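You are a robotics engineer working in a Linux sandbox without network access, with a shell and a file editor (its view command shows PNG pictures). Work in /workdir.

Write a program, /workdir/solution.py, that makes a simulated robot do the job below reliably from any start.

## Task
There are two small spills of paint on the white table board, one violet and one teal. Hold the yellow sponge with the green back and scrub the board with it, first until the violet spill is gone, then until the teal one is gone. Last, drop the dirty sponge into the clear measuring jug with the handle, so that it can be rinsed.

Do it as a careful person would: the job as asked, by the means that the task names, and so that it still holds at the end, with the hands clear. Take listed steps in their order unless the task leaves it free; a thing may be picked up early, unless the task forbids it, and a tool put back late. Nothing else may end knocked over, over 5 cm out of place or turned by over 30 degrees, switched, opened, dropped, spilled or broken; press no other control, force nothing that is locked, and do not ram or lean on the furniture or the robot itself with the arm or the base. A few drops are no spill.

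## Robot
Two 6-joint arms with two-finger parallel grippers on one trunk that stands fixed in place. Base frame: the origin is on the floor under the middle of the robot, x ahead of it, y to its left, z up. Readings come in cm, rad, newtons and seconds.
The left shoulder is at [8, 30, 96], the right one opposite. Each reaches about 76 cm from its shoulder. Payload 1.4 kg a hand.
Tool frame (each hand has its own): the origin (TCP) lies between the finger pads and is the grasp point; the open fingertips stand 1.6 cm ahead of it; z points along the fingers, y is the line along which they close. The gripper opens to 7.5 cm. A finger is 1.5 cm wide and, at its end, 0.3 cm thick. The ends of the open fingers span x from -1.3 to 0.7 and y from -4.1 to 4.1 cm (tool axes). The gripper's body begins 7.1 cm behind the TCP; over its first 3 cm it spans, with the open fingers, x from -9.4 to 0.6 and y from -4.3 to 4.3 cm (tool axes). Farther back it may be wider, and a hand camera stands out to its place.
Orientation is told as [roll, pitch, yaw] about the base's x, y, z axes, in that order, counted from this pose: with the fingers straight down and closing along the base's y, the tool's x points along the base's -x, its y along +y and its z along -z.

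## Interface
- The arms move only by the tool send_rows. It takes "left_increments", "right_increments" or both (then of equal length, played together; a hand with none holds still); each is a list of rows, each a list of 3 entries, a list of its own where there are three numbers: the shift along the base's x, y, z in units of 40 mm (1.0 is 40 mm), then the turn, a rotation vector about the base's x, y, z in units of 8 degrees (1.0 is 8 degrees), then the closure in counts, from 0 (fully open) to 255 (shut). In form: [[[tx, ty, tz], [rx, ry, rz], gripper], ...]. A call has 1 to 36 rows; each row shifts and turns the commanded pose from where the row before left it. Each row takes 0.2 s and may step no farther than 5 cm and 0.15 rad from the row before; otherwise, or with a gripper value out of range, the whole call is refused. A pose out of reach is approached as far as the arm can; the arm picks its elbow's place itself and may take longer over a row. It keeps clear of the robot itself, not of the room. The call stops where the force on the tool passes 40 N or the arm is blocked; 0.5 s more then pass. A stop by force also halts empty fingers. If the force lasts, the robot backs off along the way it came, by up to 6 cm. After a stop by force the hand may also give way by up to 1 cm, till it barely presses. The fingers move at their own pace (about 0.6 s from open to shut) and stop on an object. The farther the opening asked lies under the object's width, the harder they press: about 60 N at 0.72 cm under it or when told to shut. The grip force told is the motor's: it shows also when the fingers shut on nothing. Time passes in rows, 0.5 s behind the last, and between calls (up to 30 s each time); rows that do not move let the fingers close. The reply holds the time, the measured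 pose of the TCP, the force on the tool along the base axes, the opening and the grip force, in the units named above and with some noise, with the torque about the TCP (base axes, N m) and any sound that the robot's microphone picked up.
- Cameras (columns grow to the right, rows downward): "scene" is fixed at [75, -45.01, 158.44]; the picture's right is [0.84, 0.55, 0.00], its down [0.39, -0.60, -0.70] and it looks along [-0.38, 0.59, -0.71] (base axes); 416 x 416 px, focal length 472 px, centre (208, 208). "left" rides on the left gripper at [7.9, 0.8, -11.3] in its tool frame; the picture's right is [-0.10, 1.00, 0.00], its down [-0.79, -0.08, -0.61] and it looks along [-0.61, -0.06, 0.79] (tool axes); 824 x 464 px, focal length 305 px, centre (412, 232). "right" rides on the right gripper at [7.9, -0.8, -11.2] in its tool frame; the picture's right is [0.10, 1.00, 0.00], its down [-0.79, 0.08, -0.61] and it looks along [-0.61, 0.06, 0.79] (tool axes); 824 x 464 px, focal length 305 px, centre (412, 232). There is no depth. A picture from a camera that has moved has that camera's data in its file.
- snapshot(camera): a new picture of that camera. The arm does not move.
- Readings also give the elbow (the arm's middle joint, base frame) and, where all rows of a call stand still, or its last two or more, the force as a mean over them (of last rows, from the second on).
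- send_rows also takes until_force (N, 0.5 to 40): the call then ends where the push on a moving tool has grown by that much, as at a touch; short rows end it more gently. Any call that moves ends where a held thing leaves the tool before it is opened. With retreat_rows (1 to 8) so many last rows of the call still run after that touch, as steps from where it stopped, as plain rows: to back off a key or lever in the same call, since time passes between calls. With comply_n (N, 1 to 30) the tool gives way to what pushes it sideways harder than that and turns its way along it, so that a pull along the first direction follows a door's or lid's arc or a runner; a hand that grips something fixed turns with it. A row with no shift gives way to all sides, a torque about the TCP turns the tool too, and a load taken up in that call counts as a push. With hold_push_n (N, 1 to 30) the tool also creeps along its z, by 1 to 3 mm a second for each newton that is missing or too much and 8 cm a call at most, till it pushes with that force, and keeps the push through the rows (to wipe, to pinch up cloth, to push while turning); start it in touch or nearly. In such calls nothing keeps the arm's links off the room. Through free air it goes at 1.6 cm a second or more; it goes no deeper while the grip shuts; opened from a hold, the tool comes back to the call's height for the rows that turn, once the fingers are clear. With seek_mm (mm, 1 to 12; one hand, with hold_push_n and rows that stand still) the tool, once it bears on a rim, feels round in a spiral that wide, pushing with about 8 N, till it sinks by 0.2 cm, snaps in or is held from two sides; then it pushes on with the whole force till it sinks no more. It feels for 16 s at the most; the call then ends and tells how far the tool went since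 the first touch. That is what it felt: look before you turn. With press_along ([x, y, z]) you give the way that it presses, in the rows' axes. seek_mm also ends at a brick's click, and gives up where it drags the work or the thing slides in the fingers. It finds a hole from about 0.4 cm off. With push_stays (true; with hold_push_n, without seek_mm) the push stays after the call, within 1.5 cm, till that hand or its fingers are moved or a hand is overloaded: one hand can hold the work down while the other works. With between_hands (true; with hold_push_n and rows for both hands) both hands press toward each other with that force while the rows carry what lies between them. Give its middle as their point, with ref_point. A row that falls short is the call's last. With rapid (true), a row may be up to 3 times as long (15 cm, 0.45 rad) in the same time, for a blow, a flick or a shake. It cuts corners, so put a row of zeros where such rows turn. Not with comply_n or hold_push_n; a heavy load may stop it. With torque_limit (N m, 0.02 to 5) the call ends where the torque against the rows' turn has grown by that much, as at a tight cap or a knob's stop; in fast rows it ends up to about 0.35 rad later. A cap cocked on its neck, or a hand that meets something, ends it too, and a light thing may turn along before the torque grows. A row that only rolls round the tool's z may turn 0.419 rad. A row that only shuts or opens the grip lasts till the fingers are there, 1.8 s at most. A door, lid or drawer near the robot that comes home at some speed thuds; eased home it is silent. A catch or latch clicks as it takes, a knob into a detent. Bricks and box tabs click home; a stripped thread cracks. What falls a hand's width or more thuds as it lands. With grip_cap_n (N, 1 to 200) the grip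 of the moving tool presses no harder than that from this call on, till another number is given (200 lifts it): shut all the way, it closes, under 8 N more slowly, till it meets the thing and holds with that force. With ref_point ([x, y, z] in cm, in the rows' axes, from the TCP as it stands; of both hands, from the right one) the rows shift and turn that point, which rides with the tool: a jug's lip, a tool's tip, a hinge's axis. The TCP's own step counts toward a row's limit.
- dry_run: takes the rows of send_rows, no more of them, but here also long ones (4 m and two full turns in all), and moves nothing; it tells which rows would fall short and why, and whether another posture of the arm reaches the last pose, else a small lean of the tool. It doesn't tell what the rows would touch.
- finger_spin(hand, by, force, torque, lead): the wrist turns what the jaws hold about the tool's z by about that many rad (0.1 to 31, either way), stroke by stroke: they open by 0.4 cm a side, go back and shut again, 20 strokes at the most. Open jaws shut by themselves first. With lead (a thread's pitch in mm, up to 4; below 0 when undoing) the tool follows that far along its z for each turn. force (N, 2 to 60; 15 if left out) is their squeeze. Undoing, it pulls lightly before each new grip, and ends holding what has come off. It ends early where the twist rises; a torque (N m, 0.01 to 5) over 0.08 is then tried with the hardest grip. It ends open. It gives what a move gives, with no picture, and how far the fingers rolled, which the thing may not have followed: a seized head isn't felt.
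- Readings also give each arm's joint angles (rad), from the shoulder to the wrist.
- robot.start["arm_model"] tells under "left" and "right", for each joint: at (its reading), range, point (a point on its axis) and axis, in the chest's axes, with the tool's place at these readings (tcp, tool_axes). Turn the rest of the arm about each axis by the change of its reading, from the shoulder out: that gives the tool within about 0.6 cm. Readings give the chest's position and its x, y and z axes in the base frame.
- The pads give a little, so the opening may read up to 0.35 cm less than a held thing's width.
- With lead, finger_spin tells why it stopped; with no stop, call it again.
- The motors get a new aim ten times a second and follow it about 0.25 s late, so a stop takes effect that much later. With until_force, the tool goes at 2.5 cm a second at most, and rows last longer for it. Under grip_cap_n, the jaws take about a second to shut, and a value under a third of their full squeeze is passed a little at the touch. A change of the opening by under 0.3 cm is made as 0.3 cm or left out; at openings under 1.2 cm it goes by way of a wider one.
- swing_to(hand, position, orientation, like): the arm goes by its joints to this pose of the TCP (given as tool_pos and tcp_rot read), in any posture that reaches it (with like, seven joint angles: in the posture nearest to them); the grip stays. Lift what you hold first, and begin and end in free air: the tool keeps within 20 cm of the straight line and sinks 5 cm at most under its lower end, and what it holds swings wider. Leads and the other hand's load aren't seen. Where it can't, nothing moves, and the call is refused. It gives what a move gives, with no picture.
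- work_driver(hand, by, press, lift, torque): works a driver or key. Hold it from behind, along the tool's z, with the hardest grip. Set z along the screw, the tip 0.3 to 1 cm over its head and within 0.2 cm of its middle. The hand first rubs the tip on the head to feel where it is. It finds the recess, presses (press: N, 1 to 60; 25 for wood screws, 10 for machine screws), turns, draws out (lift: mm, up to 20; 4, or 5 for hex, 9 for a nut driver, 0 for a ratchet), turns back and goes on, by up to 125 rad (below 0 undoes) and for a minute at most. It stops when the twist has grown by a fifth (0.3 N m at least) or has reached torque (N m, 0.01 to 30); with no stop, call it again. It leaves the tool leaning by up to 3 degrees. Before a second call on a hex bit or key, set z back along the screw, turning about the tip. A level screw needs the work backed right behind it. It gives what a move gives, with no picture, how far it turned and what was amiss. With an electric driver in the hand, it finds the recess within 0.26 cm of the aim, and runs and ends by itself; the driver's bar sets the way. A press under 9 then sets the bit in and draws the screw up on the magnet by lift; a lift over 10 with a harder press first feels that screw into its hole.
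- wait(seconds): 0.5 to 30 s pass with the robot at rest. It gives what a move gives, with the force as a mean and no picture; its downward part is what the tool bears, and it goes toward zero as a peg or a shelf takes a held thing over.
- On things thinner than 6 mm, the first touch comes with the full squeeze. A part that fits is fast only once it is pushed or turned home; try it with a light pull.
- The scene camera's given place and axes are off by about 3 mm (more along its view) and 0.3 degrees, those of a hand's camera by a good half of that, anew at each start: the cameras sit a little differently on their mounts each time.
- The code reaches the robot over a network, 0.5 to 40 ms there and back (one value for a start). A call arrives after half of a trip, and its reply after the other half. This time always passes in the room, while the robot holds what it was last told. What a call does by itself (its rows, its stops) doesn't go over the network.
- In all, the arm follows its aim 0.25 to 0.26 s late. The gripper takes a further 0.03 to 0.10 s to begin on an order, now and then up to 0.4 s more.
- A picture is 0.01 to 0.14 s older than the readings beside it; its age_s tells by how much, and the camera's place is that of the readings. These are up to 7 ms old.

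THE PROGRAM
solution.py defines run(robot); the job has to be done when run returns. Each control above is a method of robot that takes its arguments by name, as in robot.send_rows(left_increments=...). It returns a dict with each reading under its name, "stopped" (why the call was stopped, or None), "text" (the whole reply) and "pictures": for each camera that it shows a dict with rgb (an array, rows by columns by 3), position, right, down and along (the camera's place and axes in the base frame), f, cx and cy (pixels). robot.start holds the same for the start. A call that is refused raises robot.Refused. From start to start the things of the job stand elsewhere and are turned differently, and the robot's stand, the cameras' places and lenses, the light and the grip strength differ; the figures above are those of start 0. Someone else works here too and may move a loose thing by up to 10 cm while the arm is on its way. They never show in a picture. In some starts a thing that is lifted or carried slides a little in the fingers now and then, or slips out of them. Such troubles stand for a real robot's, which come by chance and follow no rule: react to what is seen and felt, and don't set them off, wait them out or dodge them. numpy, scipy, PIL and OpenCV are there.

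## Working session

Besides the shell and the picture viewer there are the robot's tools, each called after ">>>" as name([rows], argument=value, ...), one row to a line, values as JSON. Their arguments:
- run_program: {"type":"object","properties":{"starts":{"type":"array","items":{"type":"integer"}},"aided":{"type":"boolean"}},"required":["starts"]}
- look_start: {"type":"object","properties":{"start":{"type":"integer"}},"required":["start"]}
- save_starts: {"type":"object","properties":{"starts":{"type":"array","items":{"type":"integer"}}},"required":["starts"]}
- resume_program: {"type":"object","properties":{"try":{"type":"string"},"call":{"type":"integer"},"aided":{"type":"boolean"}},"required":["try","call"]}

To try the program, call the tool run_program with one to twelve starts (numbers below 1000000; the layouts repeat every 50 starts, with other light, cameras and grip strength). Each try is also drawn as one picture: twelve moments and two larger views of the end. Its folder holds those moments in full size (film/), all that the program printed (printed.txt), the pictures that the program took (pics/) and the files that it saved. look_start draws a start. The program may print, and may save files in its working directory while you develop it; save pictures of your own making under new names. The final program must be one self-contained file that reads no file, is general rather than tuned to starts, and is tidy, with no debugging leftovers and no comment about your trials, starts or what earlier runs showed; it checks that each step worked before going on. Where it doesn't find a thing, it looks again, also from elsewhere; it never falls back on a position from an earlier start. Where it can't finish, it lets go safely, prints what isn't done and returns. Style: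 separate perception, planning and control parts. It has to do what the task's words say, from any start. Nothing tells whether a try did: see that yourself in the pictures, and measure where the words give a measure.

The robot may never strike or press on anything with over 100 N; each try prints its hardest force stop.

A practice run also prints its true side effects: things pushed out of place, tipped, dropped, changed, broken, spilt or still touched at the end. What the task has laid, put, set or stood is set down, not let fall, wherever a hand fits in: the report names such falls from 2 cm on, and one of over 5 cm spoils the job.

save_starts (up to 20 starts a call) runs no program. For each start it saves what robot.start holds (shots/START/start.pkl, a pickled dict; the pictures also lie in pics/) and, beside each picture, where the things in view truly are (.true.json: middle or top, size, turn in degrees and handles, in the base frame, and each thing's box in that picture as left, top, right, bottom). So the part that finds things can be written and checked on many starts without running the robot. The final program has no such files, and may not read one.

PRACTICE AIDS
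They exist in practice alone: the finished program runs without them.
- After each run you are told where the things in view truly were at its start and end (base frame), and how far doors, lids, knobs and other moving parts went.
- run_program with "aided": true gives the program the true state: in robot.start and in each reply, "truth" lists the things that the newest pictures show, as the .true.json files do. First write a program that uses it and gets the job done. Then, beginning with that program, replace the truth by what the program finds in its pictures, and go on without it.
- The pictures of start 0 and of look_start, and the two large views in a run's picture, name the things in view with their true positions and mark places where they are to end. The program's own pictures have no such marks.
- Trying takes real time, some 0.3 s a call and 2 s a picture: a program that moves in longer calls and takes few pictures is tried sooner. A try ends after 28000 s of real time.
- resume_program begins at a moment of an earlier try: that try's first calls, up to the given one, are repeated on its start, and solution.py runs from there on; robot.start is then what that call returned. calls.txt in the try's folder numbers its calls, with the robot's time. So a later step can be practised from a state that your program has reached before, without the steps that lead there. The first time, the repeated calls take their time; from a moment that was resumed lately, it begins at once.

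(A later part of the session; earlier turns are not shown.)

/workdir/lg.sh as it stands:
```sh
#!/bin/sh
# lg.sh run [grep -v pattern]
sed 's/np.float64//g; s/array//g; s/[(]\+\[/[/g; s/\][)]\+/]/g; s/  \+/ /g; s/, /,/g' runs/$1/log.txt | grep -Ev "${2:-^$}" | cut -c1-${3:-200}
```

```bash
cd /workdir && for r in 27 77 127 177 227 277; do echo "=== $r"; ./lg.sh 027_start$r | grep -E 'VARIANT|down|remains|SHORT|STOP|lap' | cut -c1-200; done
```

```text
=== 27
 0.0 2 SHORT 11 the arm can: row 10 (row 10: joint 4 at its end (1 is at the shoulder); short by 1.4 cm and 0.0 rad)
 3.4 3 SHORT 11 the arm can: row 10 (row 10: joint 4 at its end (1 is at the shoulder); short by 1.4 cm and 0.0 rad)
 63.0 46 VARIANT violet 1.2
 76.5 60 down [ 0.33 0.19 -0.98] F [-1.8,-0.8,13.8] [-48. 4. 0.]
 80.8 61 lap [-1.57 0.25 -1.11] [ 0. -4. -2.] [-4.3,-2.4,13.6]
 85.2 62 lap [-1.79 0.26 -1.1 ] [ 0. -4. -2.] [-5.3,-1.2,12.8]
 89.5 63 lap [-2.3 0.14 -1.14] [ 0. -5. -3.] [-5.5,-1.2,12.6]
 93.9 64 lap [-2.86 -0.24 -1.27] [ 1. -5. -5.] [-5.4,-2.4,13.1]
 98.2 65 lap [-3.23 -0.88 -1.33] [ 1. -4. -6.] [-5.7,-2.7,10.7]
102.6 66 lap [-3.28 -1.08 -1.46] [ 1. -4. -7.] [-6.7,-3.1,11.3]
107.0 67 lap [-3.35 -1.34 -1.46] [ 1. -4. -7.] [-6.2,-3.7,11.3]
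111.3 68 lap [-2.67 -0.87 -1.51] [ 1. -3. -5.] [-5.8,-3.7,10.8]
115.7 69 lap [ 0.38 -0.63 -1.55] [ 0. 1. -1.] [2.9,-2.8,9.9]
120.7 74 remains violet [[ 32.61,-20.32],(0.76))] insight 1.00 ['22_right','23_scene','28_right','29_scene']
124.1 78 VARIANT teal 0.5
136.3 91 down [-0.26 0.26 -0.59] F [0.9,-1.3,5.4] [-42. 4. -0.]
140.6 92 lap [-1.55 0.06 -0.88] [ 0. -3. -2.] [-0.6,-2.8,3.8]
145.0 93 lap [-1.56 -0.15 -0.88] [ 0. -3. -2.] [-0.5,-3.3,3.8]
149.4 94 lap [-1.37 -0.5 -0.91] [ 0. -2. -2.] [-0.1,-3.5,2.6]
153.7 95 lap [-1.06 -0.8 -0.92] [ 0. -1. -2.] [-0.5,-4.2,3.9]
158.1 96 lap [-0.88 -0.9 -0.95] [ 0. 0. -2.] [0.3,-4.1,3.8]
162.4 97 lap [-0.77 -0.98 -0.89] [ 0. 0. -2.] [1.5,-4.4,3.3]
166.8 98 lap [-0.94 -0.84 -0.89] [ 0. 0. -2.] [0.8,-4.0,3.1]
171.2 99 lap [-0.79 -0.74 -0.89] [ 0. 0. -2.] [0.9,-5.2,2.5]
175.5 100 lap [-0.96 0.21 -0.92] [ 0. -2. -1.] [1.5,-2.7,4.5]
179.9 105 remains teal [] insight 1.00 ['31_right','32_scene','37_right','38_scene']
=== 77
 0.0 2 SHORT 11 the arm can: row 10 (row 10: joint 4 at its end (1 is at the shoulder); short by 1.5 cm and 0.0 rad)
 3.4 3 SHORT 11 the arm can: row 10 (row 10: joint 4 at its end (1 is at the shoulder); short by 1.5 cm and 0.0 rad)
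 61.2 46 VARIANT violet 0.5
 72.5 58 down [0.12 0.09 0.03] F [-1.3,-0.1,6.4] [-46. -3. -0.]
 76.8 59 lap [-1.61 -0.03 -0.02] [ 0. -3. -1.] [-4.3,-1.7,6.0]
 81.1 60 lap [-1.86 -0.1 0.01] [ 0. -3. -2.] [-4.3,-2.0,5.2]
 85.5 61 lap [-2.32 -0.33 -0.01] [ 0. -3. -3.] [-6.4,-2.7,6.0]
 89.8 62 lap [-2.21 -0.47 0.03] [ 0. -3. -4.] [-3.6,-3.0,6.4]
 94.1 63 lap [-1.98 -0.57 0.02] [ 0. -2. -3.] [-5.4,-3.5,5.8]
 98.5 64 lap [-2.03 -0.67 0.03] [ 0. -2. -3.] [-4.4,-3.3,6.2]
102.8 65 lap [-1.9 -0.53 0.06] [ 0. -2. -3.] [-3.7,-3.1,5.3]
107.1 66 lap [-2.03 -0.54 0.11] [ 0. -2. -3.] [-5.0,-2.9,6.2]
111.5 67 lap [-0.12 0.04 -0.07] [ 0. -1. 0.] [2.1,-0.8,5.1]
116.8 73 remains violet [] insight 1.00 ['22_right','23_scene','28_right','29_scene']
120.0 77 VARIANT teal 0.85
130.0 88 down [ 0.1 -0.09 -0.05] F [-2.1,1.1,7.1] [-38. -3. 0.]
134.3 89 lap [-1.64 0.08 -0.16] [ 0. -3. -2.] [-0.6,-4.0,6.7]
138.7 90 lap [-1.9 0.06 -0.16] [ 0. -4. -2.] [-1.0,-2.8,6.2]
143.0 91 lap [-2.42 0.02 -0.17] [ 0. -4. -3.] [0.0,-4.3,6.1]
147.4 92 lap [-2.54 -0.07 -0.14] [ 0. -4. -3.] [-1.5,-4.0,5.7]
151.7 93 lap [-2.26 -0.4 -0.13] [ 0. -4. -4.] [-2.1,-3.4,5.7]
156.0 94 lap [-2.01 -0.59 -0.1 ] [ 0. -3. -3.] [-0.6,-4.3,5.8]
160.4 95 lap [-2.07 -0.54 -0.08] [ 0. -3. -3.] [-0.8,-3.9,5.9]
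164.7 96 lap [-2.31 -0.29 -0.14] [ 0. -4. -3.] [-0.1,-3.1,5.9]
169.0 97 lap [ 0.07 -0.18 -0.27] [0. 0. 0.] [2.4,-2.4,6.0]
174.3 103 remains teal [[ 28.59,-47.64],(0.42))] insight 1.00 ['31_right','32_scene','37_right','38_scene']
=== 127
 0.0 2 SHORT 11 the arm can: row 10 (row 10: joint 4 at its end (1 is at the shoulder); short by 1.5 cm and 0.0 rad)
 3.3 3 SHORT 11 the arm can: row 10 (row 10: joint 4 at its end (1 is at the shoulder); short by 1.5 cm and 0.0 rad)
 63.5 46 VARIANT violet 0.5
 75.0 58 down [ 0.19 0.04 -0.63] F [-1.1,-0.2,7.9] [-48. 4. -0.]
 79.3 59 lap [-1.63 -0.28 -0.73] [ 0. -2. -2.] [-4.3,-1.8,6.9]
 83.7 60 lap [-1.83 -0.53 -0.77] [ 0. -2. -3.] [-4.9,-2.1,6.2]
 88.0 61 lap [-2.39 -0.72 -0.82] [ 0. -2. -4.] [-6.0,-2.2,6.7]
 92.3 62 lap [-2.34 -0.97 -0.83] [ 0. -2. -5.] [-5.4,-3.0,6.3]
 96.6 63 lap [-2.02 -1. -0.87] [ 0. -1. -4.] [-4.6,-3.2,6.3]
101.0 64 lap [-2.16 -1.28 -0.86] [ 0. -2. -5.] [-5.0,-3.4,7.4]
105.3 65 lap [-2.02 -1.12 -0.8 ] [ 0. -2. -4.] [-3.7,-2.8,6.6]
109.6 66 lap [-2.42 -1.08 -0.87] [ 0. -2. -5.] [-5.2,-3.3,7.4]
113.9 67 lap [ 0.12 -0.4 -0.88] [ 0. 0. -1.] [2.8,-1.8,5.2]
119.5 73 remains violet [] insight 1.00 ['22_right','23_scene','28_right','29_scene']
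122.0 77 VARIANT teal 0.85
133.4 90 down [ 0.14 -0.19 -0.68] F [-0.9,1.1,8.4] [-43. 4. -0.]
137.7 91 lap [-1.6 -0.06 -0.91] [ 0. -3. -2.] [-1.5,-2.6,7.8]
142.1 92 lap [-1.72 -0.12 -0.84] [ 0. -3. -2.] [-1.5,-3.0,8.3]
146.4 93 lap [-2.23 -0.2 -0.87] [ 0. -4. -3.] [-2.7,-3.2,7.1]
150.7 94 lap [-2.18 -0.34 -0.88] [-1. -3. -4.] [-1.9,-3.1,7.0]
155.0 95 lap [-1.93 -0.72 -0.94] [-1. -2. -4.] [-1.3,-3.5,6.4]
159.4 96 lap [-1.79 -0.89 -0.86] [-1. -2. -4.] [-0.3,-4.0,6.4]
163.7 97 lap [-1.88 -0.77 -0.94] [ 0. -2. -4.] [-1.0,-4.0,7.1]
168.0 98 lap [-2.02 -0.49 -0.89] [-1. -3. -3.] [-1.4,-3.9,6.3]
172.3 99 lap [ 0.29 -0.44 -0.99] [0. 0. 0.] [0.8,-1.9,7.5]
177.8 105 remains teal [] insight 1.00 ['31_right','32_scene','37_right','38_scene']
=== 177
 0.0 2 SHORT 11 the arm can: row 10 (row 10: joint 4 at its end (1 is at the shoulder); short by 1.5 cm and 0.0 rad)
 3.3 3 SHORT 11 the arm can: row 10 (row 10: joint 4 at its end (1 is at the shoulder); short by 1.5 cm and 0.0 rad)
 63.5 47 VARIANT violet 0.85
 74.6 59 down [ 0.45 0.39 -0.26] F [-0.1,-0.2,7.7] [-48. -13. 0.]
 79.0 60 lap [-1.3 0.39 -0.23] [ 0. -4. -1.] [-4.9,-1.7,6.3]
 83.3 61 lap [-1.45 0.35 -0.27] [ 0. -4. -1.] [-5.4,-1.7,6.2]
 87.6 62 lap [-1.9 0.08 -0.22] [ 0. -4. -2.] [-4.6,-2.1,6.3]
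 92.0 63 lap [-1.93 -0.14 -0.25] [-1. -4. -3.] [-5.2,-2.0,6.9]
 96.3 64 lap [-1.82 -0.27 -0.26] [-1. -4. -3.] [-4.9,-1.5,6.2]
100.6 65 lap [-1.73 -0.32 -0.2 ] [ 0. -4. -3.] [-3.8,-2.0,5.7]
105.0 66 lap [-1.72 -0.31 -0.22] [-1. -4. -3.] [-4.7,-2.7,6.7]
109.3 67 lap [-2.04 -0.33 -0.24] [-1. -4. -3.] [-4.9,-2.9,6.0]
113.7 68 lap [ 0.4 0.47 -0.45] [ 1. -3. 2.] [2.3,-1.2,5.0]
119.1 74 remains violet [] insight 1.00 ['22_right','23_scene','28_right','29_scene']
122.1 78 VARIANT teal 1.2
133.5 91 down [-0.27 0.22 -0.46] F [0.2,-0.1,7.6] [-44. -13. 0.]
137.8 92 lap [-1.83 0.42 -0.41] [ 0. -4. -2.] [0.6,-3.2,7.1]
142.2 93 lap [-2.03 0.47 -0.42] [ 0. -5. -2.] [1.0,-3.4,5.9]
146.5 94 lap [-2.47 0.46 -0.38] [ 0. -5. -2.] [0.3,-3.4,6.3]
150.8 95 lap [-2.69 0.4 -0.34] [ 0. -6. -3.] [0.4,-4.9,6.4]
155.2 96 lap [-2.45 0.07 -0.41] [ 0. -5. -3.] [0.1,-4.5,5.7]
159.5 97 lap [-2.34 -0.14 -0.47] [ 0. -4. -3.] [0.5,-5.7,6.1]
163.8 98 lap [-2.31 -0.18 -0.39] [ 0. -4. -3.] [-0.3,-4.7,6.6]
168.2 99 lap [-2.48 0.08 -0.37] [ 0. -5. -3.] [0.0,-4.1,6.5]
172.5 100 lap [-0.17 0.22 -0.66] [ 0. -1. 1.] [1.6,-3.1,7.5]
178.0 106 remains teal [] insight 1.00 ['31_right','32_scene','37_right','38_scene']
=== 227
 0.0 2 SHORT 11 the arm can: row 10 (row 10: joint 4 at its end (1 is at the shoulder); short by 1.4 cm and 0.0 rad)
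 3.3 3 SHORT 11 the arm can: row 10 (row 10: joint 4 at its end (1 is at the shoulder); short by 1.4 cm and 0.0 rad)
 66.0 49 VARIANT violet 1.2
 77.8 62 down [-0.12 0.61 -0.47] F [0.3,-0.4,8.6] [-48. -23. 0.]
 82.1 63 lap [-1.58 0.46 -0.29] [-2. -5. -2.] [-4.4,-0.8,7.0]
 86.4 64 lap [-1.63 0.59 -0.23] [-2. -5. -1.] [-5.0,-1.6,5.4]
 90.8 65 lap [-1.96 0.44 -0.29] [-2. -5. -2.] [-4.7,-1.5,7.0]
 95.1 66 lap [-2.12 0.11 -0.21] [-2. -5. -3.] [-5.6,-0.9,6.0]
 99.4 67 lap [-2.27 0.08 -0.42] [-3. -5. -4.] [-5.5,-2.7,7.6]
103.7 68 lap [-2.1 0.04 -0.31] [-2. -4. -4.] [-5.2,-1.7,6.7]
108.1 69 lap [-2.13 0.08 -0.27] [-2. -4. -4.] [-4.2,-1.8,5.7]
112.4 70 lap [-2.28 0.18 -0.36] [-2. -5. -3.] [-3.5,-1.0,6.6]
116.7 71 lap [-0.03 0.84 -0.53] [-1. -4. 2.] [3.1,-0.8,6.6]
121.7 76 remains violet [] insight 1.00 ['22_right','23_scene','28_right','29_scene']
124.3 80 VARIANT teal 0.5
133.9 90 down [-0.29 0.31 0.29] F [-0.4,0.9,3.3] [-45. -23. -0.]
138.2 91 lap [-0.91 0.17 0.08] [ 0. -2. 0.] [0.5,-2.9,1.6]
142.6 92 lap [-0.91 0.05 0.07] [ 0. -2. -1.] [2.4,-4.1,1.6]
146.9 93 lap [-0.84 -0.06 0.01] [ 0. -2. -1.] [2.3,-3.9,2.0]
151.2 94 lap [-0.81 -0.19 -0.01] [ 0. -1. -1.] [2.0,-4.3,1.9]
155.5 95 lap [-1.07 -0.31 0.03] [ 0. -1. -1.] [-1.8,-1.1,2.2]
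159.8 96 lap [-0.88 -0.42 -0.05] [ 0. -1. -1.] [2.1,-4.4,2.0]
164.2 97 lap [-0.68 -0.4 -0.09] [ 0. -1. -2.] [3.6,-5.2,1.4]
168.5 98 lap [-0.98 -0.35 -0.07] [ 0. -1. -1.] [2.4,-4.3,1.7]
172.8 99 lap [-0.58 0.12 0.01] [ 0. -2. 0.] [1.8,-4.5,1.6]
178.4 105 remains teal [] insight 1.00 ['31_right','32_scene','37_right','38_scene']
=== 277
 0.0 2 SHORT 11 the arm can: row 10 (row 10: joint 4 at its end (1 is at the shoulder); short by 1.6 cm and 0.0 rad)
 3.4 3 SHORT 11 the arm can: row 10 (row 10: joint 4 at its end (1 is at the shoulder); short by 1.6 cm and 0.0 rad)
 60.6 45 VARIANT violet 0.5
 71.8 57 down [0.25 0.1 0.04] F [-0.4,-0.1,5.3] [-46. -3. 0.]
 76.2 58 lap [-1.53 -0.12 -0.07] [ 0. -2. -1.] [-4.8,-2.6,5.4]
 80.5 59 lap [-1.83 -0.18 -0.06] [ 0. -3. -2.] [-4.0,-0.9,5.5]
 84.8 60 lap [-2.27 -0.42 -0.14] [ 0. -3. -3.] [-6.1,-2.8,6.1]
 89.2 61 lap [-1.85 -0.39 -0.07] [-1. -2. -3.] [-4.1,-3.5,5.1]
 93.5 62 lap [-1.92 -0.59 -0.11] [ 0. -2. -3.] [-4.5,-2.7,5.8]
 97.9 63 lap [-1.45 -0.43 0.01] [ 0. -2. -2.] [-4.6,-3.0,4.2]
102.2 64 lap [-1.57 -0.5 -0.02] [ 0. -2. -3.] [-4.6,-3.0,5.4]
106.5 65 lap [-1.73 -0.58 -0.08] [ 0. -2. -3.] [-3.7,-3.3,5.5]
110.8 66 lap [-0.14 0.05 -0.16] [ 0. -1. 0.] [2.8,-1.4,4.9]
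116.1 72 remains violet [] insight 1.00 ['22_right','23_scene','28_right','29_scene']
119.3 76 VARIANT teal 0.85
131.1 89 down [-0.04 -0.04 -0.17] F [0.4,0.4,6.1] [-41. -3. -0.]
135.5 90 lap [-1.72 0.16 -0.24] [ 0. -3. -2.] [-0.2,-3.5,6.7]
139.8 91 lap [-1.91 0.17 -0.24] [ 0. -4. -2.] [-0.9,-3.3,6.6]
144.1 92 lap [-2.4 0.07 -0.2 ] [ 0. -5. -3.] [-1.8,-3.2,7.1]
148.5 93 lap [-2.46 -0.06 -0.24] [ 0. -4. -3.] [-1.5,-5.0,6.6]
152.8 94 lap [-2.2 -0.44 -0.26] [ 0. -3. -3.] [-0.2,-4.5,6.7]
157.2 95 lap [-2.06 -0.47 -0.24] [ 0. -3. -3.] [-1.8,-5.6,5.3]
161.5 96 lap [-1.96 -0.41 -0.24] [ 0. -3. -3.] [-1.0,-4.4,7.1]
165.8 97 lap [-2.42 -0.25 -0.21] [ 0. -4. -3.] [0.0,-5.9,5.2]
170.2 98 lap [-0.24 -0.15 -0.37] [0. 0. 0.] [2.2,-2.1,7.2]
175.4 104 remains teal [] insight 1.00 ['31_right','32_scene','37_right','38_scene']
```

```bash
cd /workdir && wc -l src/*.py && cat src/a_head.py && sed -n 1,330p src/b_perception.py
```

```text
  135 src/a_head.py
  504 src/b_perception.py
  387 src/c_planning.py
  583 src/d_control.py
 1609 total
"""Scrub the violet and then the teal spill off the board, and drop the sponge into the jug.

Lengths are in cm and angles in rad. A pose is a 4 x 4 matrix in the base frame as the
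scene camera sees it. The arms' own readings are centimetres and degrees off that frame,
so each arm is calibrated on the things that its hand camera sees.
"""
from contextlib import suppress
from dataclasses import dataclass, replace
from functools import cached_property
from itertools import islice, product

import cv2
import numpy as np
from scipy.ndimage import grey_dilation
from scipy.optimize import least_squares
from scipy.spatial.distance import cdist
from scipy.spatial.transform import Rotation

BOARD_Z = 76.0
SEARCH_RANGE = 42.0                         # how far from the middle of the work things are sought
SPONGE_SIZE = np.array([9.1, 6.15, 3.2])
SPONGE_BACK = 0.9                           # thickness of the green layer
JUG_HEIGHT = 14.5
JUG_FOOT_RADIUS, JUG_RIM_RADIUS, JUG_SPOUT_RADIUS = 4.95, 6.0, 7.2
RIM_Z = BOARD_Z + JUG_HEIGHT
OPEN = 7.5                                  # the widest opening of the fingers
COLOURS = ("violet", "teal")
UP = np.array([0.0, 0.0, 1.0])
deg = np.radians


class Setback(Exception):
    """A step did not work out; it may be tried again after a fresh look."""


class Shortfall(Setback):
    """An arm did not get to where it was sent."""


class Slip(Setback):
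    """The robot stopped as it felt the sponge go. A soft sponge may only have given a little."""


# ======================================================================================
# Geometry
# ======================================================================================

def pose(axes=np.eye(3), position=(0.0, 0.0, 0.0)):
    matrix = np.eye(4)
    matrix[:3, :3], matrix[:3, 3] = axes, position
    return matrix


def turn(vector):
    return cv2.Rodrigues(np.asarray(vector, float))[0]


def carry(frame, points):
    return np.asarray(points) @ frame[:3, :3].T + frame[:3, 3]


def balls_at(points, radius):
    """Balls, as rows of x, y, z and radius."""
    return np.column_stack([points, np.full(len(points), radius)])


def carry_balls(frame, balls):
    return np.column_stack([carry(frame, balls[:, :3]), balls[:, 3]])


def unit(vectors):
    return vectors / (np.linalg.norm(vectors, axis=-1, keepdims=True) + 1e-9)


def moved(frame, shift, spin=(0.0, 0.0, 0.0)):
    """The pose shifted, and turned about its own origin, along the base axes."""
    return pose(turn(spin) @ frame[:3, :3], frame[:3, 3] + shift)


def step_between(start, end):
    """The shift and the rotation vector that take one pose to the other."""
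    spin = Rotation.from_matrix(end[:3, :3] @ start[:3, :3].T).as_rotvec()
    return end[:3, 3] - start[:3, 3], spin


def is_near(first, second, distance, angle):
    shift, spin = step_between(first, second)
    return np.linalg.norm(shift) <= distance and np.linalg.norm(spin) <= angle


def interpolate(start, end, distance, angle):
    """Poses on the straight way to the end, no farther apart than the given steps."""
    shift, spin = step_between(start, end)
    count = int(max(np.linalg.norm(shift) / distance, np.linalg.norm(spin) / angle)) + 1
    return [moved(start, shift * k / count, spin * k / count) for k in range(1, count + 1)]


def heading(angle):
    return np.stack([np.cos(angle), np.sin(angle), np.zeros_like(angle)], -1)


def on_board(xy, height=0.0):
    return np.insert(np.asarray(xy, float), 2, BOARD_Z + height, axis=-1)


def hand_axes(yaw, tilt, lean=0.0):
    """Tool axes for fingers that point down, then swing by tilt towards the heading yaw."""
    return turn(UP * yaw) @ turn([0, -tilt, 0]) @ turn([lean, 0, 0]) @ np.diag([-1.0, 1.0, -1.0])


def box_corners(half):
    return np.array(list(product((-1, 1), repeat=3))) * half


def square_grid(centre, radius, step):
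    offsets = np.arange(-radius, radius + step / 2, step)
    return np.stack(np.meshgrid(centre[0] + offsets, centre[1] + offsets, indexing="ij"), -1)


def round_grid(centre, radius, step):
    grid = square_grid(centre, radius, step).reshape(-1, 2)
    return grid[np.linalg.norm(grid - centre[:2], axis=1) <= radius + 0.01]


def sight_blocked(eye, rays, balls):
    """Which of the sight lines pass through a ball."""
    towards = balls[:, :3] - eye
    tangent = np.sum(towards ** 2, axis=1) - balls[:, 3] ** 2
    return (rays @ towards[tangent > 0].T > np.sqrt(tangent[tangent > 0])).any(-1)


def room_between(balls, others):
    return np.min(cdist(balls[:, :3], others[:, :3]) - balls[:, 3:] - others[:, 3])


# ======================================================================================
# Perception
# ======================================================================================

def disc(radius):
    return cv2.getStructuringElement(cv2.MORPH_ELLIPSE, (2 * radius + 1, 2 * radius + 1))


def grown(mask, radius):
    return cv2.dilate(mask.astype(np.uint8), disc(radius)) > 0


def despeckled(mask):
    return cv2.morphologyEx(mask.astype(np.uint8), cv2.MORPH_OPEN, np.ones((3, 3))) > 0


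def blobs(mask, least_pixels):
    count, labels, stats, _ = cv2.connectedComponentsWithStats(mask.astype(np.uint8))
    return [labels == k for k in range(1, count) if stats[k, cv2.CC_STAT_AREA] >= least_pixels]


def filled_hull(mask):
    hull = cv2.convexHull(np.argwhere(mask)[:, ::-1].astype(np.int32))
    return cv2.fillConvexPoly(np.zeros(mask.shape, np.uint8), hull, 1) > 0


def is_white(log_colour):
    return (log_colour.min(2) > -0.55) & (np.ptp(log_colour, axis=2) < 0.16)


def pixels_of(mask):
    return np.argwhere(mask)[:, ::-1] + 0.5


def camera_pose(picture):
    axes = np.column_stack([picture[name] for name in ("right", "down", "along")])
    return pose(axes, picture["position"])


class View:
    """A picture with its camera's pose, balls for the arms in its way, and the middle of the work."""

    def __init__(self, picture, frame, balls, site):
        self.frame, self.eye, self.balls, self.site = frame, frame[:3, 3], balls, site
        self.rgb = np.asarray(picture["rgb"])
        self.focal = picture["f"]
        self.centre = np.array([picture["cx"], picture["cy"]])

    def search_grid(self, step):
        return square_grid(self.site, SEARCH_RANGE, step)

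    def is_searched(self, places):
        return np.abs(places[..., :2] - self.site).max(-1) <= SEARCH_RANGE

    def depth(self, points):
        return (points - self.eye) @ self.frame[:3, 2]

    def project(self, points):
        local = (points - self.eye) @ self.frame[:3, :3]
        return self.centre + self.focal * local[..., :2] / np.maximum(local[..., 2:], 0.5)

    def rays(self, pixels):
        flat = (pixels - self.centre) / self.focal
        return unit(flat @ self.frame[:3, :2].T + self.frame[:3, 2])

    def at_height(self, pixels, z):
        rays = self.rays(pixels)
        return self.eye + rays * (z - self.eye[2]) / np.minimum(rays[..., 2:], -1e-3)

    def sample(self, image, points):
        """The image's values at a 2-D array of points; NaN outside the picture."""
        pixels = (self.project(points) - 0.5).astype(np.float32)
        return cv2.remap(image, pixels[..., 0], pixels[..., 1], cv2.INTER_LINEAR,
                         borderValue=(np.nan,) * 3)

    @cached_property
    def coarse_pixels(self):
        height, width = self.rgb.shape[:2]
        return np.dstack(np.meshgrid(np.arange(2, width, 4), np.arange(2, height, 4)))

    @cached_property
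    def colour(self):
        """The picture scaled so that the board is a neutral white of about 1."""
        few = self.rgb[2::4, 2::4].astype(np.float32)
        over_board = self.is_searched(self.at_height(self.coarse_pixels, BOARD_Z))
        pale = few[over_board & (few.min(2) > 0.7 * few.max(2)) & (few.max(2) > 80)]
        pale = pale if len(pale) > 50 else few.reshape(-1, 3)
        white = np.median(pale[pale.sum(1) >= np.median(pale.sum(1))], 0)
        return cv2.GaussianBlur((self.rgb + np.float32(2)) / (white + 2), (0, 0), 0.7)

    @cached_property
    def hsv(self):
        return cv2.split(cv2.cvtColor(self.colour, cv2.COLOR_RGB2HSV))

    @cached_property
    def green(self):
        """Plainly green pixels, and the paler ones joined to them: at a slant the back has a sheen."""
        hue, saturation, value = self.hsv
        plain = despeckled((hue > 85) & (hue < 168) & (saturation > 0.2) & (value > 0.08))
        pale = despeckled((hue > 110) & (hue < 168) & (saturation > 0.1) & (value > 0.2) & (value < 0.6))
        labels = cv2.connectedComponents((plain | pale).astype(np.uint8))[1]
        return np.isin(labels, np.unique(labels[plain]))

    @cached_property
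    def sponge_coloured(self):
        hue, saturation, value = self.hsv
        yellow = (hue > 42) & (hue <= 85) & (saturation > 0.33) & (value > 0.15)
        both = (yellow | self.green).astype(np.uint8)
        return despeckled(cv2.morphologyEx(both, cv2.MORPH_CLOSE, np.ones((3, 3))))

    @cached_property
    def dark(self):
        """Pixels of the robot's dark grey."""
        _, saturation, value = self.hsv
        return despeckled((value < 0.36) & (saturation < 0.25) & ~self.sponge_coloured)

    @cached_property
    def blocked(self):
        """Pixels that the arms may cover."""
        coarse = sight_blocked(self.eye, self.rays(self.coarse_pixels), self.balls).astype(np.uint8)
        return cv2.resize(coarse, self.rgb.shape[1::-1], interpolation=cv2.INTER_NEAREST) > 0

    @cached_property
    def log_colour(self):
        """The logarithm of the colour; NaN where the arms or the sponge are in the way."""
        hidden = self.blocked | grown(self.sponge_coloured, 2)
        return np.where(hidden[..., None], np.float32(np.nan), np.log(self.colour))

    @cached_property
    def shade_slope(self):
        """The gradient of the log brightness, per pixel."""
        shade = cv2.GaussianBlur(self.log_colour.mean(2), (3, 3), 0.6)
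        return np.dstack([cv2.Sobel(shade, -1, 1, 0), cv2.Sobel(shade, -1, 0, 1)]) / 8

    def board_map(self, grid):
        """The log colour of the board at a grid of places, as seen from straight above."""
        return self.sample(self.log_colour, on_board(grid))

    def covered(self, places, surface, radius):
        """Which places are seen through, or just past, a thing with these points on it."""
        return sight_blocked(self.eye, unit(places - self.eye), balls_at(surface, radius))


# ---- The sponge ----------------------------------------------------------------------

def rounded_slab(bottom, top, radius=0.6, bevel=0.18):
    """Points on a layer of the sponge, in the sponge's own axes (z towards its back)."""
    arc = np.linspace(0, np.pi / 2, 4)
    rings = ((bottom, bevel), (bottom + bevel, 0), (top - bevel, 0), (top, bevel))
    return np.array([[sx * (SPONGE_SIZE[0] / 2 - radius + (radius - inset) * np.cos(a)),
                      sy * (SPONGE_SIZE[1] / 2 - radius + (radius - inset) * np.sin(a)), z]
                     for (z, inset), sx, sy, a in product(rings, (-1, 1), (-1, 1), arc)])


SEAM_Z = SPONGE_SIZE[2] / 2 - SPONGE_BACK
WHOLE_SLAB = rounded_slab(-SPONGE_SIZE[2] / 2, SPONGE_SIZE[2] / 2)
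GREEN_SLAB = rounded_slab(SEAM_Z, SPONGE_SIZE[2] / 2)
YELLOW_SLAB = rounded_slab(-SPONGE_SIZE[2] / 2, SEAM_Z)
WAYS_TO_LIE = (np.eye(3), turn([np.pi, 0, 0]), turn([np.pi / 2, 0, 0]), turn([0, np.pi / 2, 0]))


@dataclass(frozen=True)
class Sponge:
    frame: np.ndarray       # at its middle, with z upwards when it rests on the board
    lie: np.ndarray         # its own axes within that frame

    @property
    def centre(self):
        return self.frame[:3, 3]

    @property
    def half(self):
        return np.abs(self.lie) @ SPONGE_SIZE / 2

    @property
    def corners(self):
        return carry(self.frame, box_corners(self.half))

    def carried(self, frame):
        return replace(self, frame=frame @ self.frame)

    def turned(self, angle):
        """The same sponge, described in a frame that is turned about its z."""
        spin = turn(UP * angle)
        return Sponge(self.frame @ pose(spin), spin.T @ self.lie)

    def outlines(self, view):
        """Hulls in the picture of the whole and of the nearer layer; and if that is green."""
        own = self.frame @ pose(self.lie)
        green_nearer = (view.eye - self.centre) @ own[:3, 2] > SEAM_Z
        slabs = (WHOLE_SLAB, GREEN_SLAB if green_nearer else YELLOW_SLAB)
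        hulls = [view.project(carry(own, slab)) for slab in slabs]
        return [h[cv2.convexHull(h.astype(np.float32), returnPoints=False)[:, 0]]
                for h in hulls], green_nearer


def distance_outside(hull, points):
    normals = unit(np.roll(hull, -1, 0) - hull)[:, ::-1] * [1, -1]
    if np.sum((hull.mean(0) - hull) * normals) > 0:
        normals = -normals
    return (points @ normals.T - np.sum(hull * normals, 1)).max(1)


class SpongePatch:
    """A green and yellow patch of a picture, to which the sponge's shape is fitted."""

    def __init__(self, view, mask):
        self.view, self.mask = view, mask
        self.green = mask & view.green
        self.middle = pixels_of(mask).mean(0)

    @cached_property
    def edges(self):
        """Free outline points of the whole, of its yellow part and of its green part."""
        cut_off = grown(self.view.dark, 3)
        cut_off[:2], cut_off[-2:], cut_off[:, :2], cut_off[:, -2:] = True, True, True, True
        found = []
        for mask in (self.mask, despeckled(self.mask & ~self.green), self.green):
            lines = cv2.findContours(mask.astype(np.uint8), cv2.RETR_EXTERNAL, cv2.CHAIN_APPROX_NONE)[0]
            line = max(lines, key=len)[:, 0] if lines else np.zeros((0, 2), int)
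            line = line[~cut_off[line[:, 1], line[:, 0]]]
            found.append(line[::1 + len(line) // 200] + 0.5)
        return found

    def agreement(self, sponge):
        """The share (0 to 1) of the pixels on which the shape and the patch agree."""
        (whole, layer), green_nearer = sponge.outlines(self.view)
        drawn = np.zeros(self.mask.shape, np.uint8)
        for hull, green in ((whole, not green_nearer), (layer, green_nearer)):
            eighths = np.round((hull - 0.5) * 8).astype(np.int32)
            cv2.fillConvexPoly(drawn, eighths, 1 + int(green), shift=3)
        counted = self.mask | ((drawn > 0) & ~self.view.dark)
        return np.mean(drawn[counted] == self.mask[counted] * (1 + self.green[counted]))

    def fit(self, guess, lift_spread, tilt_spread):
        """The pose near the guess whose outlines lie best on those of the patch."""
        spread = np.array([5.0, 5.0, lift_spread, tilt_spread, tilt_spread, 0.5])
        layer_edge = self.edges[1 + int(guess.outlines(self.view)[1])]

        def candidate(change):
            return replace(guess, frame=moved(guess.frame, change[:3], change[3:]))

        def misfit(change):
            (whole, layer), _ = candidate(change).outlines(self.view)
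            return np.concatenate([distance_outside(whole, self.edges[0]) + 0.5,
                                   distance_outside(layer, layer_edge) + 0.5, change / spread])

        change = np.zeros(6)
        for softness in (15.0, 1.0):
            change = least_squares(misfit, change, loss="soft_l1", f_scale=softness,
                                   x_scale=np.minimum(spread, [1, 1, 1, 0.1, 0.1, 0.1]), max_nfev=25).x
        return candidate(change)

    def resting_sponge(self):
        """The best fit among the ways in which the sponge can rest on the board."""
        fits = []
        for lie in WAYS_TO_LIE:
            centre = self.view.at_height(self.middle, BOARD_Z + Sponge(np.eye(4), lie).half[2])
            guesses = [Sponge(pose(turn(UP * yaw), centre), lie) for yaw in deg(np.arange(0, 360, 20))]
            fits.append(self.fit(max(guesses, key=self.agreement), 0.005, 0.001))
            if self.agreement(fits[-1]) > 0.85:
                break
        return max(fits, key=self.agreement)


def sponge_patches(view):
    """The green and yellow patches of a picture, largest first."""
    return [SpongePatch(view, mask) for mask in sorted(blobs(view.sponge_coloured, 60), key=np.sum)[::-1]]


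def find_sponge(view, least_agreement=0.75):
    """The sponge where it rests on the board, or None."""
    best = None
    for patch in sponge_patches(view):
        place = view.at_height(patch.middle, BOARD_Z + 2)
        area = patch.mask.sum() * (view.depth(place) / view.focal) ** 2
        if view.is_searched(place) and 12 < area < 160:
            sponge = patch.resting_sponge()
            if patch.agreement(sponge) >= least_agreement:
                best, least_agreement = sponge, patch.agreement(sponge)
    return best


def track_sponge(view, expected, least_agreement=0.8):
    """The sponge's full pose as a hand camera sees it near the expected one, or None."""
    distance = np.linalg.norm(expected.centre - view.eye)
    for patch in sponge_patches(view)[:8]:
        shift = view.eye + distance * view.rays(patch.middle) - expected.centre
        if np.linalg.norm(shift) < 2.0 + 0.2 * distance:
            shifted = replace(expected, frame=moved(expected.frame, shift))
            sponge = patch.fit(max(expected, shifted, key=patch.agreement), 3.0, 0.1)
            if patch.agreement(sponge) >= least_agreement:
                return sponge
    return None


# ---- The paint -----------------------------------------------------------------------

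MAP_STEP = 0.15


@dataclass(frozen=True)
class Spill:
    centre: np.ndarray
    radius: float
    whole: bool             # seen with nothing in the way


def tint(log_colour, colour):
    """How strongly a log colour leans towards violet or teal."""
    red, green, blue = np.moveaxis(log_colour, -1, 0)
    if colour == "violet":
        return np.minimum(blue - green, 3 * (red - green) + 0.03)
    return np.minimum(green - red, 1.5 * (blue - red)) - 2 * np.maximum(np.abs(blue - green) - 0.2, 0)


def find_spill(view, colour):
    """The puddle of that colour, or None. Unlike other things, it has bare board all round it.

    Glare can whiten all but a puddle's edge, so the hull of the tinted pixels is taken.
    """
    grid = view.search_grid(MAP_STEP)
    board = view.board_map(grid)
    unseen = np.isnan(board[..., 0])
    board = np.nan_to_num(board)
    strength, white = tint(board, colour), is_white(board)
    tinted = (strength > 0.07) & (board.max(2) > -1.6)
    best, best_weight = None, 0.0
    for blob in blobs(grown(tinted, 4), 400):
        inside = filled_hull(blob & tinted)
```

```bash
cd /workdir && sed -n 331,700p src/b_perception.py
```

```text
        ring = grown(inside, 12) & ~grown(inside, 5) & ~unseen
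        area, whole = inside.sum() * MAP_STEP ** 2, not unseen[grown(inside, 3)].any()
        weight = np.minimum(strength[blob & tinted], 0.4).sum() * (3 if whole else 1)
        bare = ring.any() and white[ring].mean() > 0.88 and board[ring].mean(1).std() < 0.14
        if bare and 6 < area < 70 and weight > best_weight:
            centre = grid[inside].mean(0)
            radius = np.linalg.norm(grid[inside] - centre, axis=1).max()
            if radius < 6.5:
                best, best_weight = Spill(centre, radius, whole), weight
    return best


def smooth_known(values, known, sigma):
    weight = cv2.GaussianBlur(known.astype(np.float32), (0, 0), sigma) + 1e-6
    total = cv2.GaussianBlur(np.where(known[..., None], values, 0).astype(np.float32), (0, 0), sigma)
    return total / weight[..., None]


def paint_left(before, after, spill, colour, grid):
    """Masks on the grid: where paint or a smear is left, and where that could be judged.

    The board is compared with a picture from before the scrubbing, with the puddle painted
    out, so that old stains and shadows do not count.
    """
    old, new = before.board_map(grid), after.board_map(grid)
    around = np.linalg.norm(grid - spill.centre, axis=-1) < spill.radius + 1.2
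    bare = smooth_known(old, (old.min(2) > -0.9) & ~around, 1.5 / MAP_STEP)
    odd = around & ~(np.abs(old - bare).max(2) < 0.05)
    puddle = grown(sum(blobs(odd, 1.5 / MAP_STEP ** 2), np.zeros_like(odd)), 2)
    known = (old.min(2) > -0.9) & ~puddle
    judged = ~grown(np.isnan(new[..., 0]) | ~(known | puddle), 3)
    old = np.where(known[..., None], old, bare)
    new = cv2.GaussianBlur(np.where(np.isnan(new), old, new), (0, 0), 1.0)
    old = cv2.GaussianBlur(old, (0, 0), 1.0)
    new -= smooth_known(new - old, judged & (np.abs(new - old).max(2) < 0.3), 4.0 / MAP_STEP)
    slack = disc(int(0.6 / MAP_STEP))
    darker = cv2.erode(old.mean(2), slack) - new.mean(2)
    tinted = tint(new, colour) - cv2.dilate(tint(old, colour), slack)
    return judged & ((darker > 0.05) | (tinted > 0.05)), judged


def find_remains(befores, afters, spill, colour, jug):
    """What scrubbing has left, largest first, and which share of the spill's place was in sight."""
    grid = square_grid(spill.centre, 12.0, MAP_STEP)
    distance = np.linalg.norm(grid - spill.centre, axis=-1)
    marks = seen = np.zeros(distance.shape, bool)
    for before, after in zip(befores, afters):
        clear = ~after.covered(on_board(grid), jug.surface, 1.5) & (distance < 10.5)
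        mask, judged = paint_left(before, after, spill, colour, grid)
        marks, seen = marks | (mask & clear), seen | (judged & clear)
    found = [Spill(grid[blob].mean(0), MAP_STEP * np.sqrt(blob.sum() / np.pi), True)
             for blob in blobs(marks, 0.12 / MAP_STEP ** 2)]
    return sorted(found, key=lambda mark: -mark.radius), seen[distance < spill.radius + 1].mean()


# ---- Other things --------------------------------------------------------------------

def find_clutter(views, sponge, spills):
    """Points round whatever else is on the board: there no view shows it bare."""
    grid = views[0].search_grid(0.5)
    scene, *others = [view.board_map(grid) for view in views]
    board = filled_hull(max(blobs(is_white(scene), 1), key=np.sum))
    taken = ~grown(~board, 4) & ~is_white(scene) & ~np.isnan(scene[..., 0])
    for other in others:
        taken &= grown(~is_white(other), 5)
    from_sponge = np.abs(carry(np.linalg.inv(sponge.frame), on_board(grid)))[..., :2]
    taken &= np.any(from_sponge > sponge.half[:2] + 1.2, axis=-1)
    for spill in spills:
        taken &= np.linalg.norm(grid - spill.centre, axis=-1) > spill.radius + 2.0
    taken = despeckled(taken)
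    return grid[taken & grown(~taken, 1)]


# ---- The jug -------------------------------------------------------------------------

HANDLE_LINE = np.vstack([np.linspace([6.3, 11.2], [8.9, 11.2], 5),      # radius and height
                         np.linspace([9.7, 10.2], [9.6, 4.0], 10)])
HANDLE_HALF_WIDTH, HANDLE_HALF_THICKNESS = 1.0, 0.4


def jug_radius(height):
    return JUG_FOOT_RADIUS + (JUG_RIM_RADIUS - JUG_FOOT_RADIUS) * height / JUG_HEIGHT


def round_axis(axis, angle, radius, height):
    """Points at these angles, radii and heights round upright axes on the board."""
    return np.stack(np.broadcast_arrays(axis[..., 0] + radius * np.cos(angle),
                                        axis[..., 1] + radius * np.sin(angle), BOARD_Z + height), -1)


@dataclass(frozen=True)
class Jug:
    axis: np.ndarray
    handles: np.ndarray     # the headings in which the handle may point

    @cached_property
    def surface(self):
        """Points on the wall, and wherever the handle and the spout may be."""
        heights, handles = np.linspace(0, JUG_HEIGHT, 9)[:, None], self.handles[:, None]
        parts = [round_axis(self.axis, deg(np.arange(0, 360, 15)), jug_radius(heights), heights),
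                 round_axis(self.axis, handles + np.pi, JUG_SPOUT_RADIUS, JUG_HEIGHT)]
        parts += [round_axis(self.axis, handles + aside, *(HANDLE_LINE[::2].T + 0.6))
                  for aside in (-0.1, 0.1)]
        return np.vstack([part.reshape(-1, 3) for part in parts])


def edge_marks(view, curves):
    """Per curve, from -1 to 1: how much of it runs on a picture edge that is darker on its left.

    Also tells which share of the curve is in sight.
    """
    normals = unit(np.gradient(view.project(curves), axis=1))[..., ::-1] * [-1, 1]
    slope = view.sample(view.shade_slope, curves)
    marks = np.sum(unit(slope) * normals, -1) ** 5 * np.minimum(np.linalg.norm(slope, axis=-1) / 0.015, 1)
    return np.nan_to_num(marks).mean(1), np.isfinite(marks).mean(1)


def jug_scores(view, places):
    """How well the jug's outline fits at each place, up to 1.

    Each layer of the clear wall darkens what lies behind it by a few per cent, in a sharp step.
    """
    towards = view.eye[:2] - places
    azimuth = np.arctan2(towards[:, 1:], towards[:, :1])
    grazing = jug_radius(view.eye[2] - BOARD_Z) / np.linalg.norm(towards, axis=1, keepdims=True)
    spread = np.arccos(np.minimum(grazing, 0.95))
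    arc, side = np.linspace(-1, 1, 14), np.linspace(0.08, 0.92, 8) * JUG_HEIGHT
    score = seen = 0.0
    for weight, angle, height in ((0.22, spread * arc, 0.0),                    # the foot
                                  (0.18, spread, side), (0.18, -spread, side[::-1]),
                                  (0.27, np.pi + (np.pi - spread) * arc, JUG_HEIGHT),
                                  (-0.15, 0.8 * spread * arc, JUG_HEIGHT)):     # the near rim
        curves = round_axis(places[:, None], azimuth + angle, jug_radius(height), height)
        marks, share = edge_marks(view, curves)
        score, seen = score + weight * marks, seen + abs(weight) * share
    return score / np.maximum(seen, 0.75)


def handle_scores(view, axis, headings):
    """How well the handle's two edges fit at each heading."""
    line = round_axis(axis, headings[:, None], *HANDLE_LINE.T)
    across = unit(np.cross(np.gradient(line, axis=1), line - view.eye))
    broadside = np.abs(np.sum(across * heading(headings[:, None] + np.pi / 2), -1, keepdims=True))
    across *= HANDLE_HALF_THICKNESS + (HANDLE_HALF_WIDTH - HANDLE_HALF_THICKNESS) * broadside
    return (edge_marks(view, line - across)[0] - edge_marks(view, line + across)[0]) / 2


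def find_jug(views, near=None):
    """The jug where the views agree on it, or None. The first view is trusted most."""
    grid = views[0].search_grid(0.5) if near is None else square_grid(near, 14.0, 0.5)
    maps = [jug_scores(view, grid.reshape(-1, 2)).reshape(grid.shape[:2]) for view in views]
    votes = sum(np.maximum(cv2.dilate(scores, disc(3)) - 0.2, 0) for scores in maps)
    places = square_grid(grid.reshape(-1, 2)[votes.argmax()], 3.0, 0.1).reshape(-1, 2)
    scores = np.array([jug_scores(view, places) for view in views])
    axes, weights = places[scores.argmax(1)], np.maximum(scores.max(1) - 0.3, 0)
    if weights.sum() < 0.2:
        return None
    headings = deg(np.arange(0, 360, 4))
    handle = sum(grey_dilation(handle_scores(view, axis, headings), 3, mode="wrap")
                 for view, axis, weight in zip(views, axes, weights) if weight > 0)
    weights[0] *= 3
    return Jug(np.average(axes, axis=0, weights=weights ** 2), headings[handle >= handle.max() - 0.2])


def is_sponge_in_jug(views, jug):
    """Whether two views or more see the sponge's colours low in the jug, and none sees it outside."""
    inside, sightings = on_board(jug.axis, 4.5), 0
    for view in views:
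        rays = [view.rays(pixels_of(mask).mean(0)) for mask in blobs(view.sponge_coloured, 25)]
        sightings += any(np.linalg.norm(np.cross(ray, inside - view.eye)) < 3.5 for ray in rays)
    resting = find_sponge(views[0], 0.8)
    return sightings >= 2 and not (resting and np.linalg.norm(resting.centre[:2] - jug.axis) > 7.5)
```

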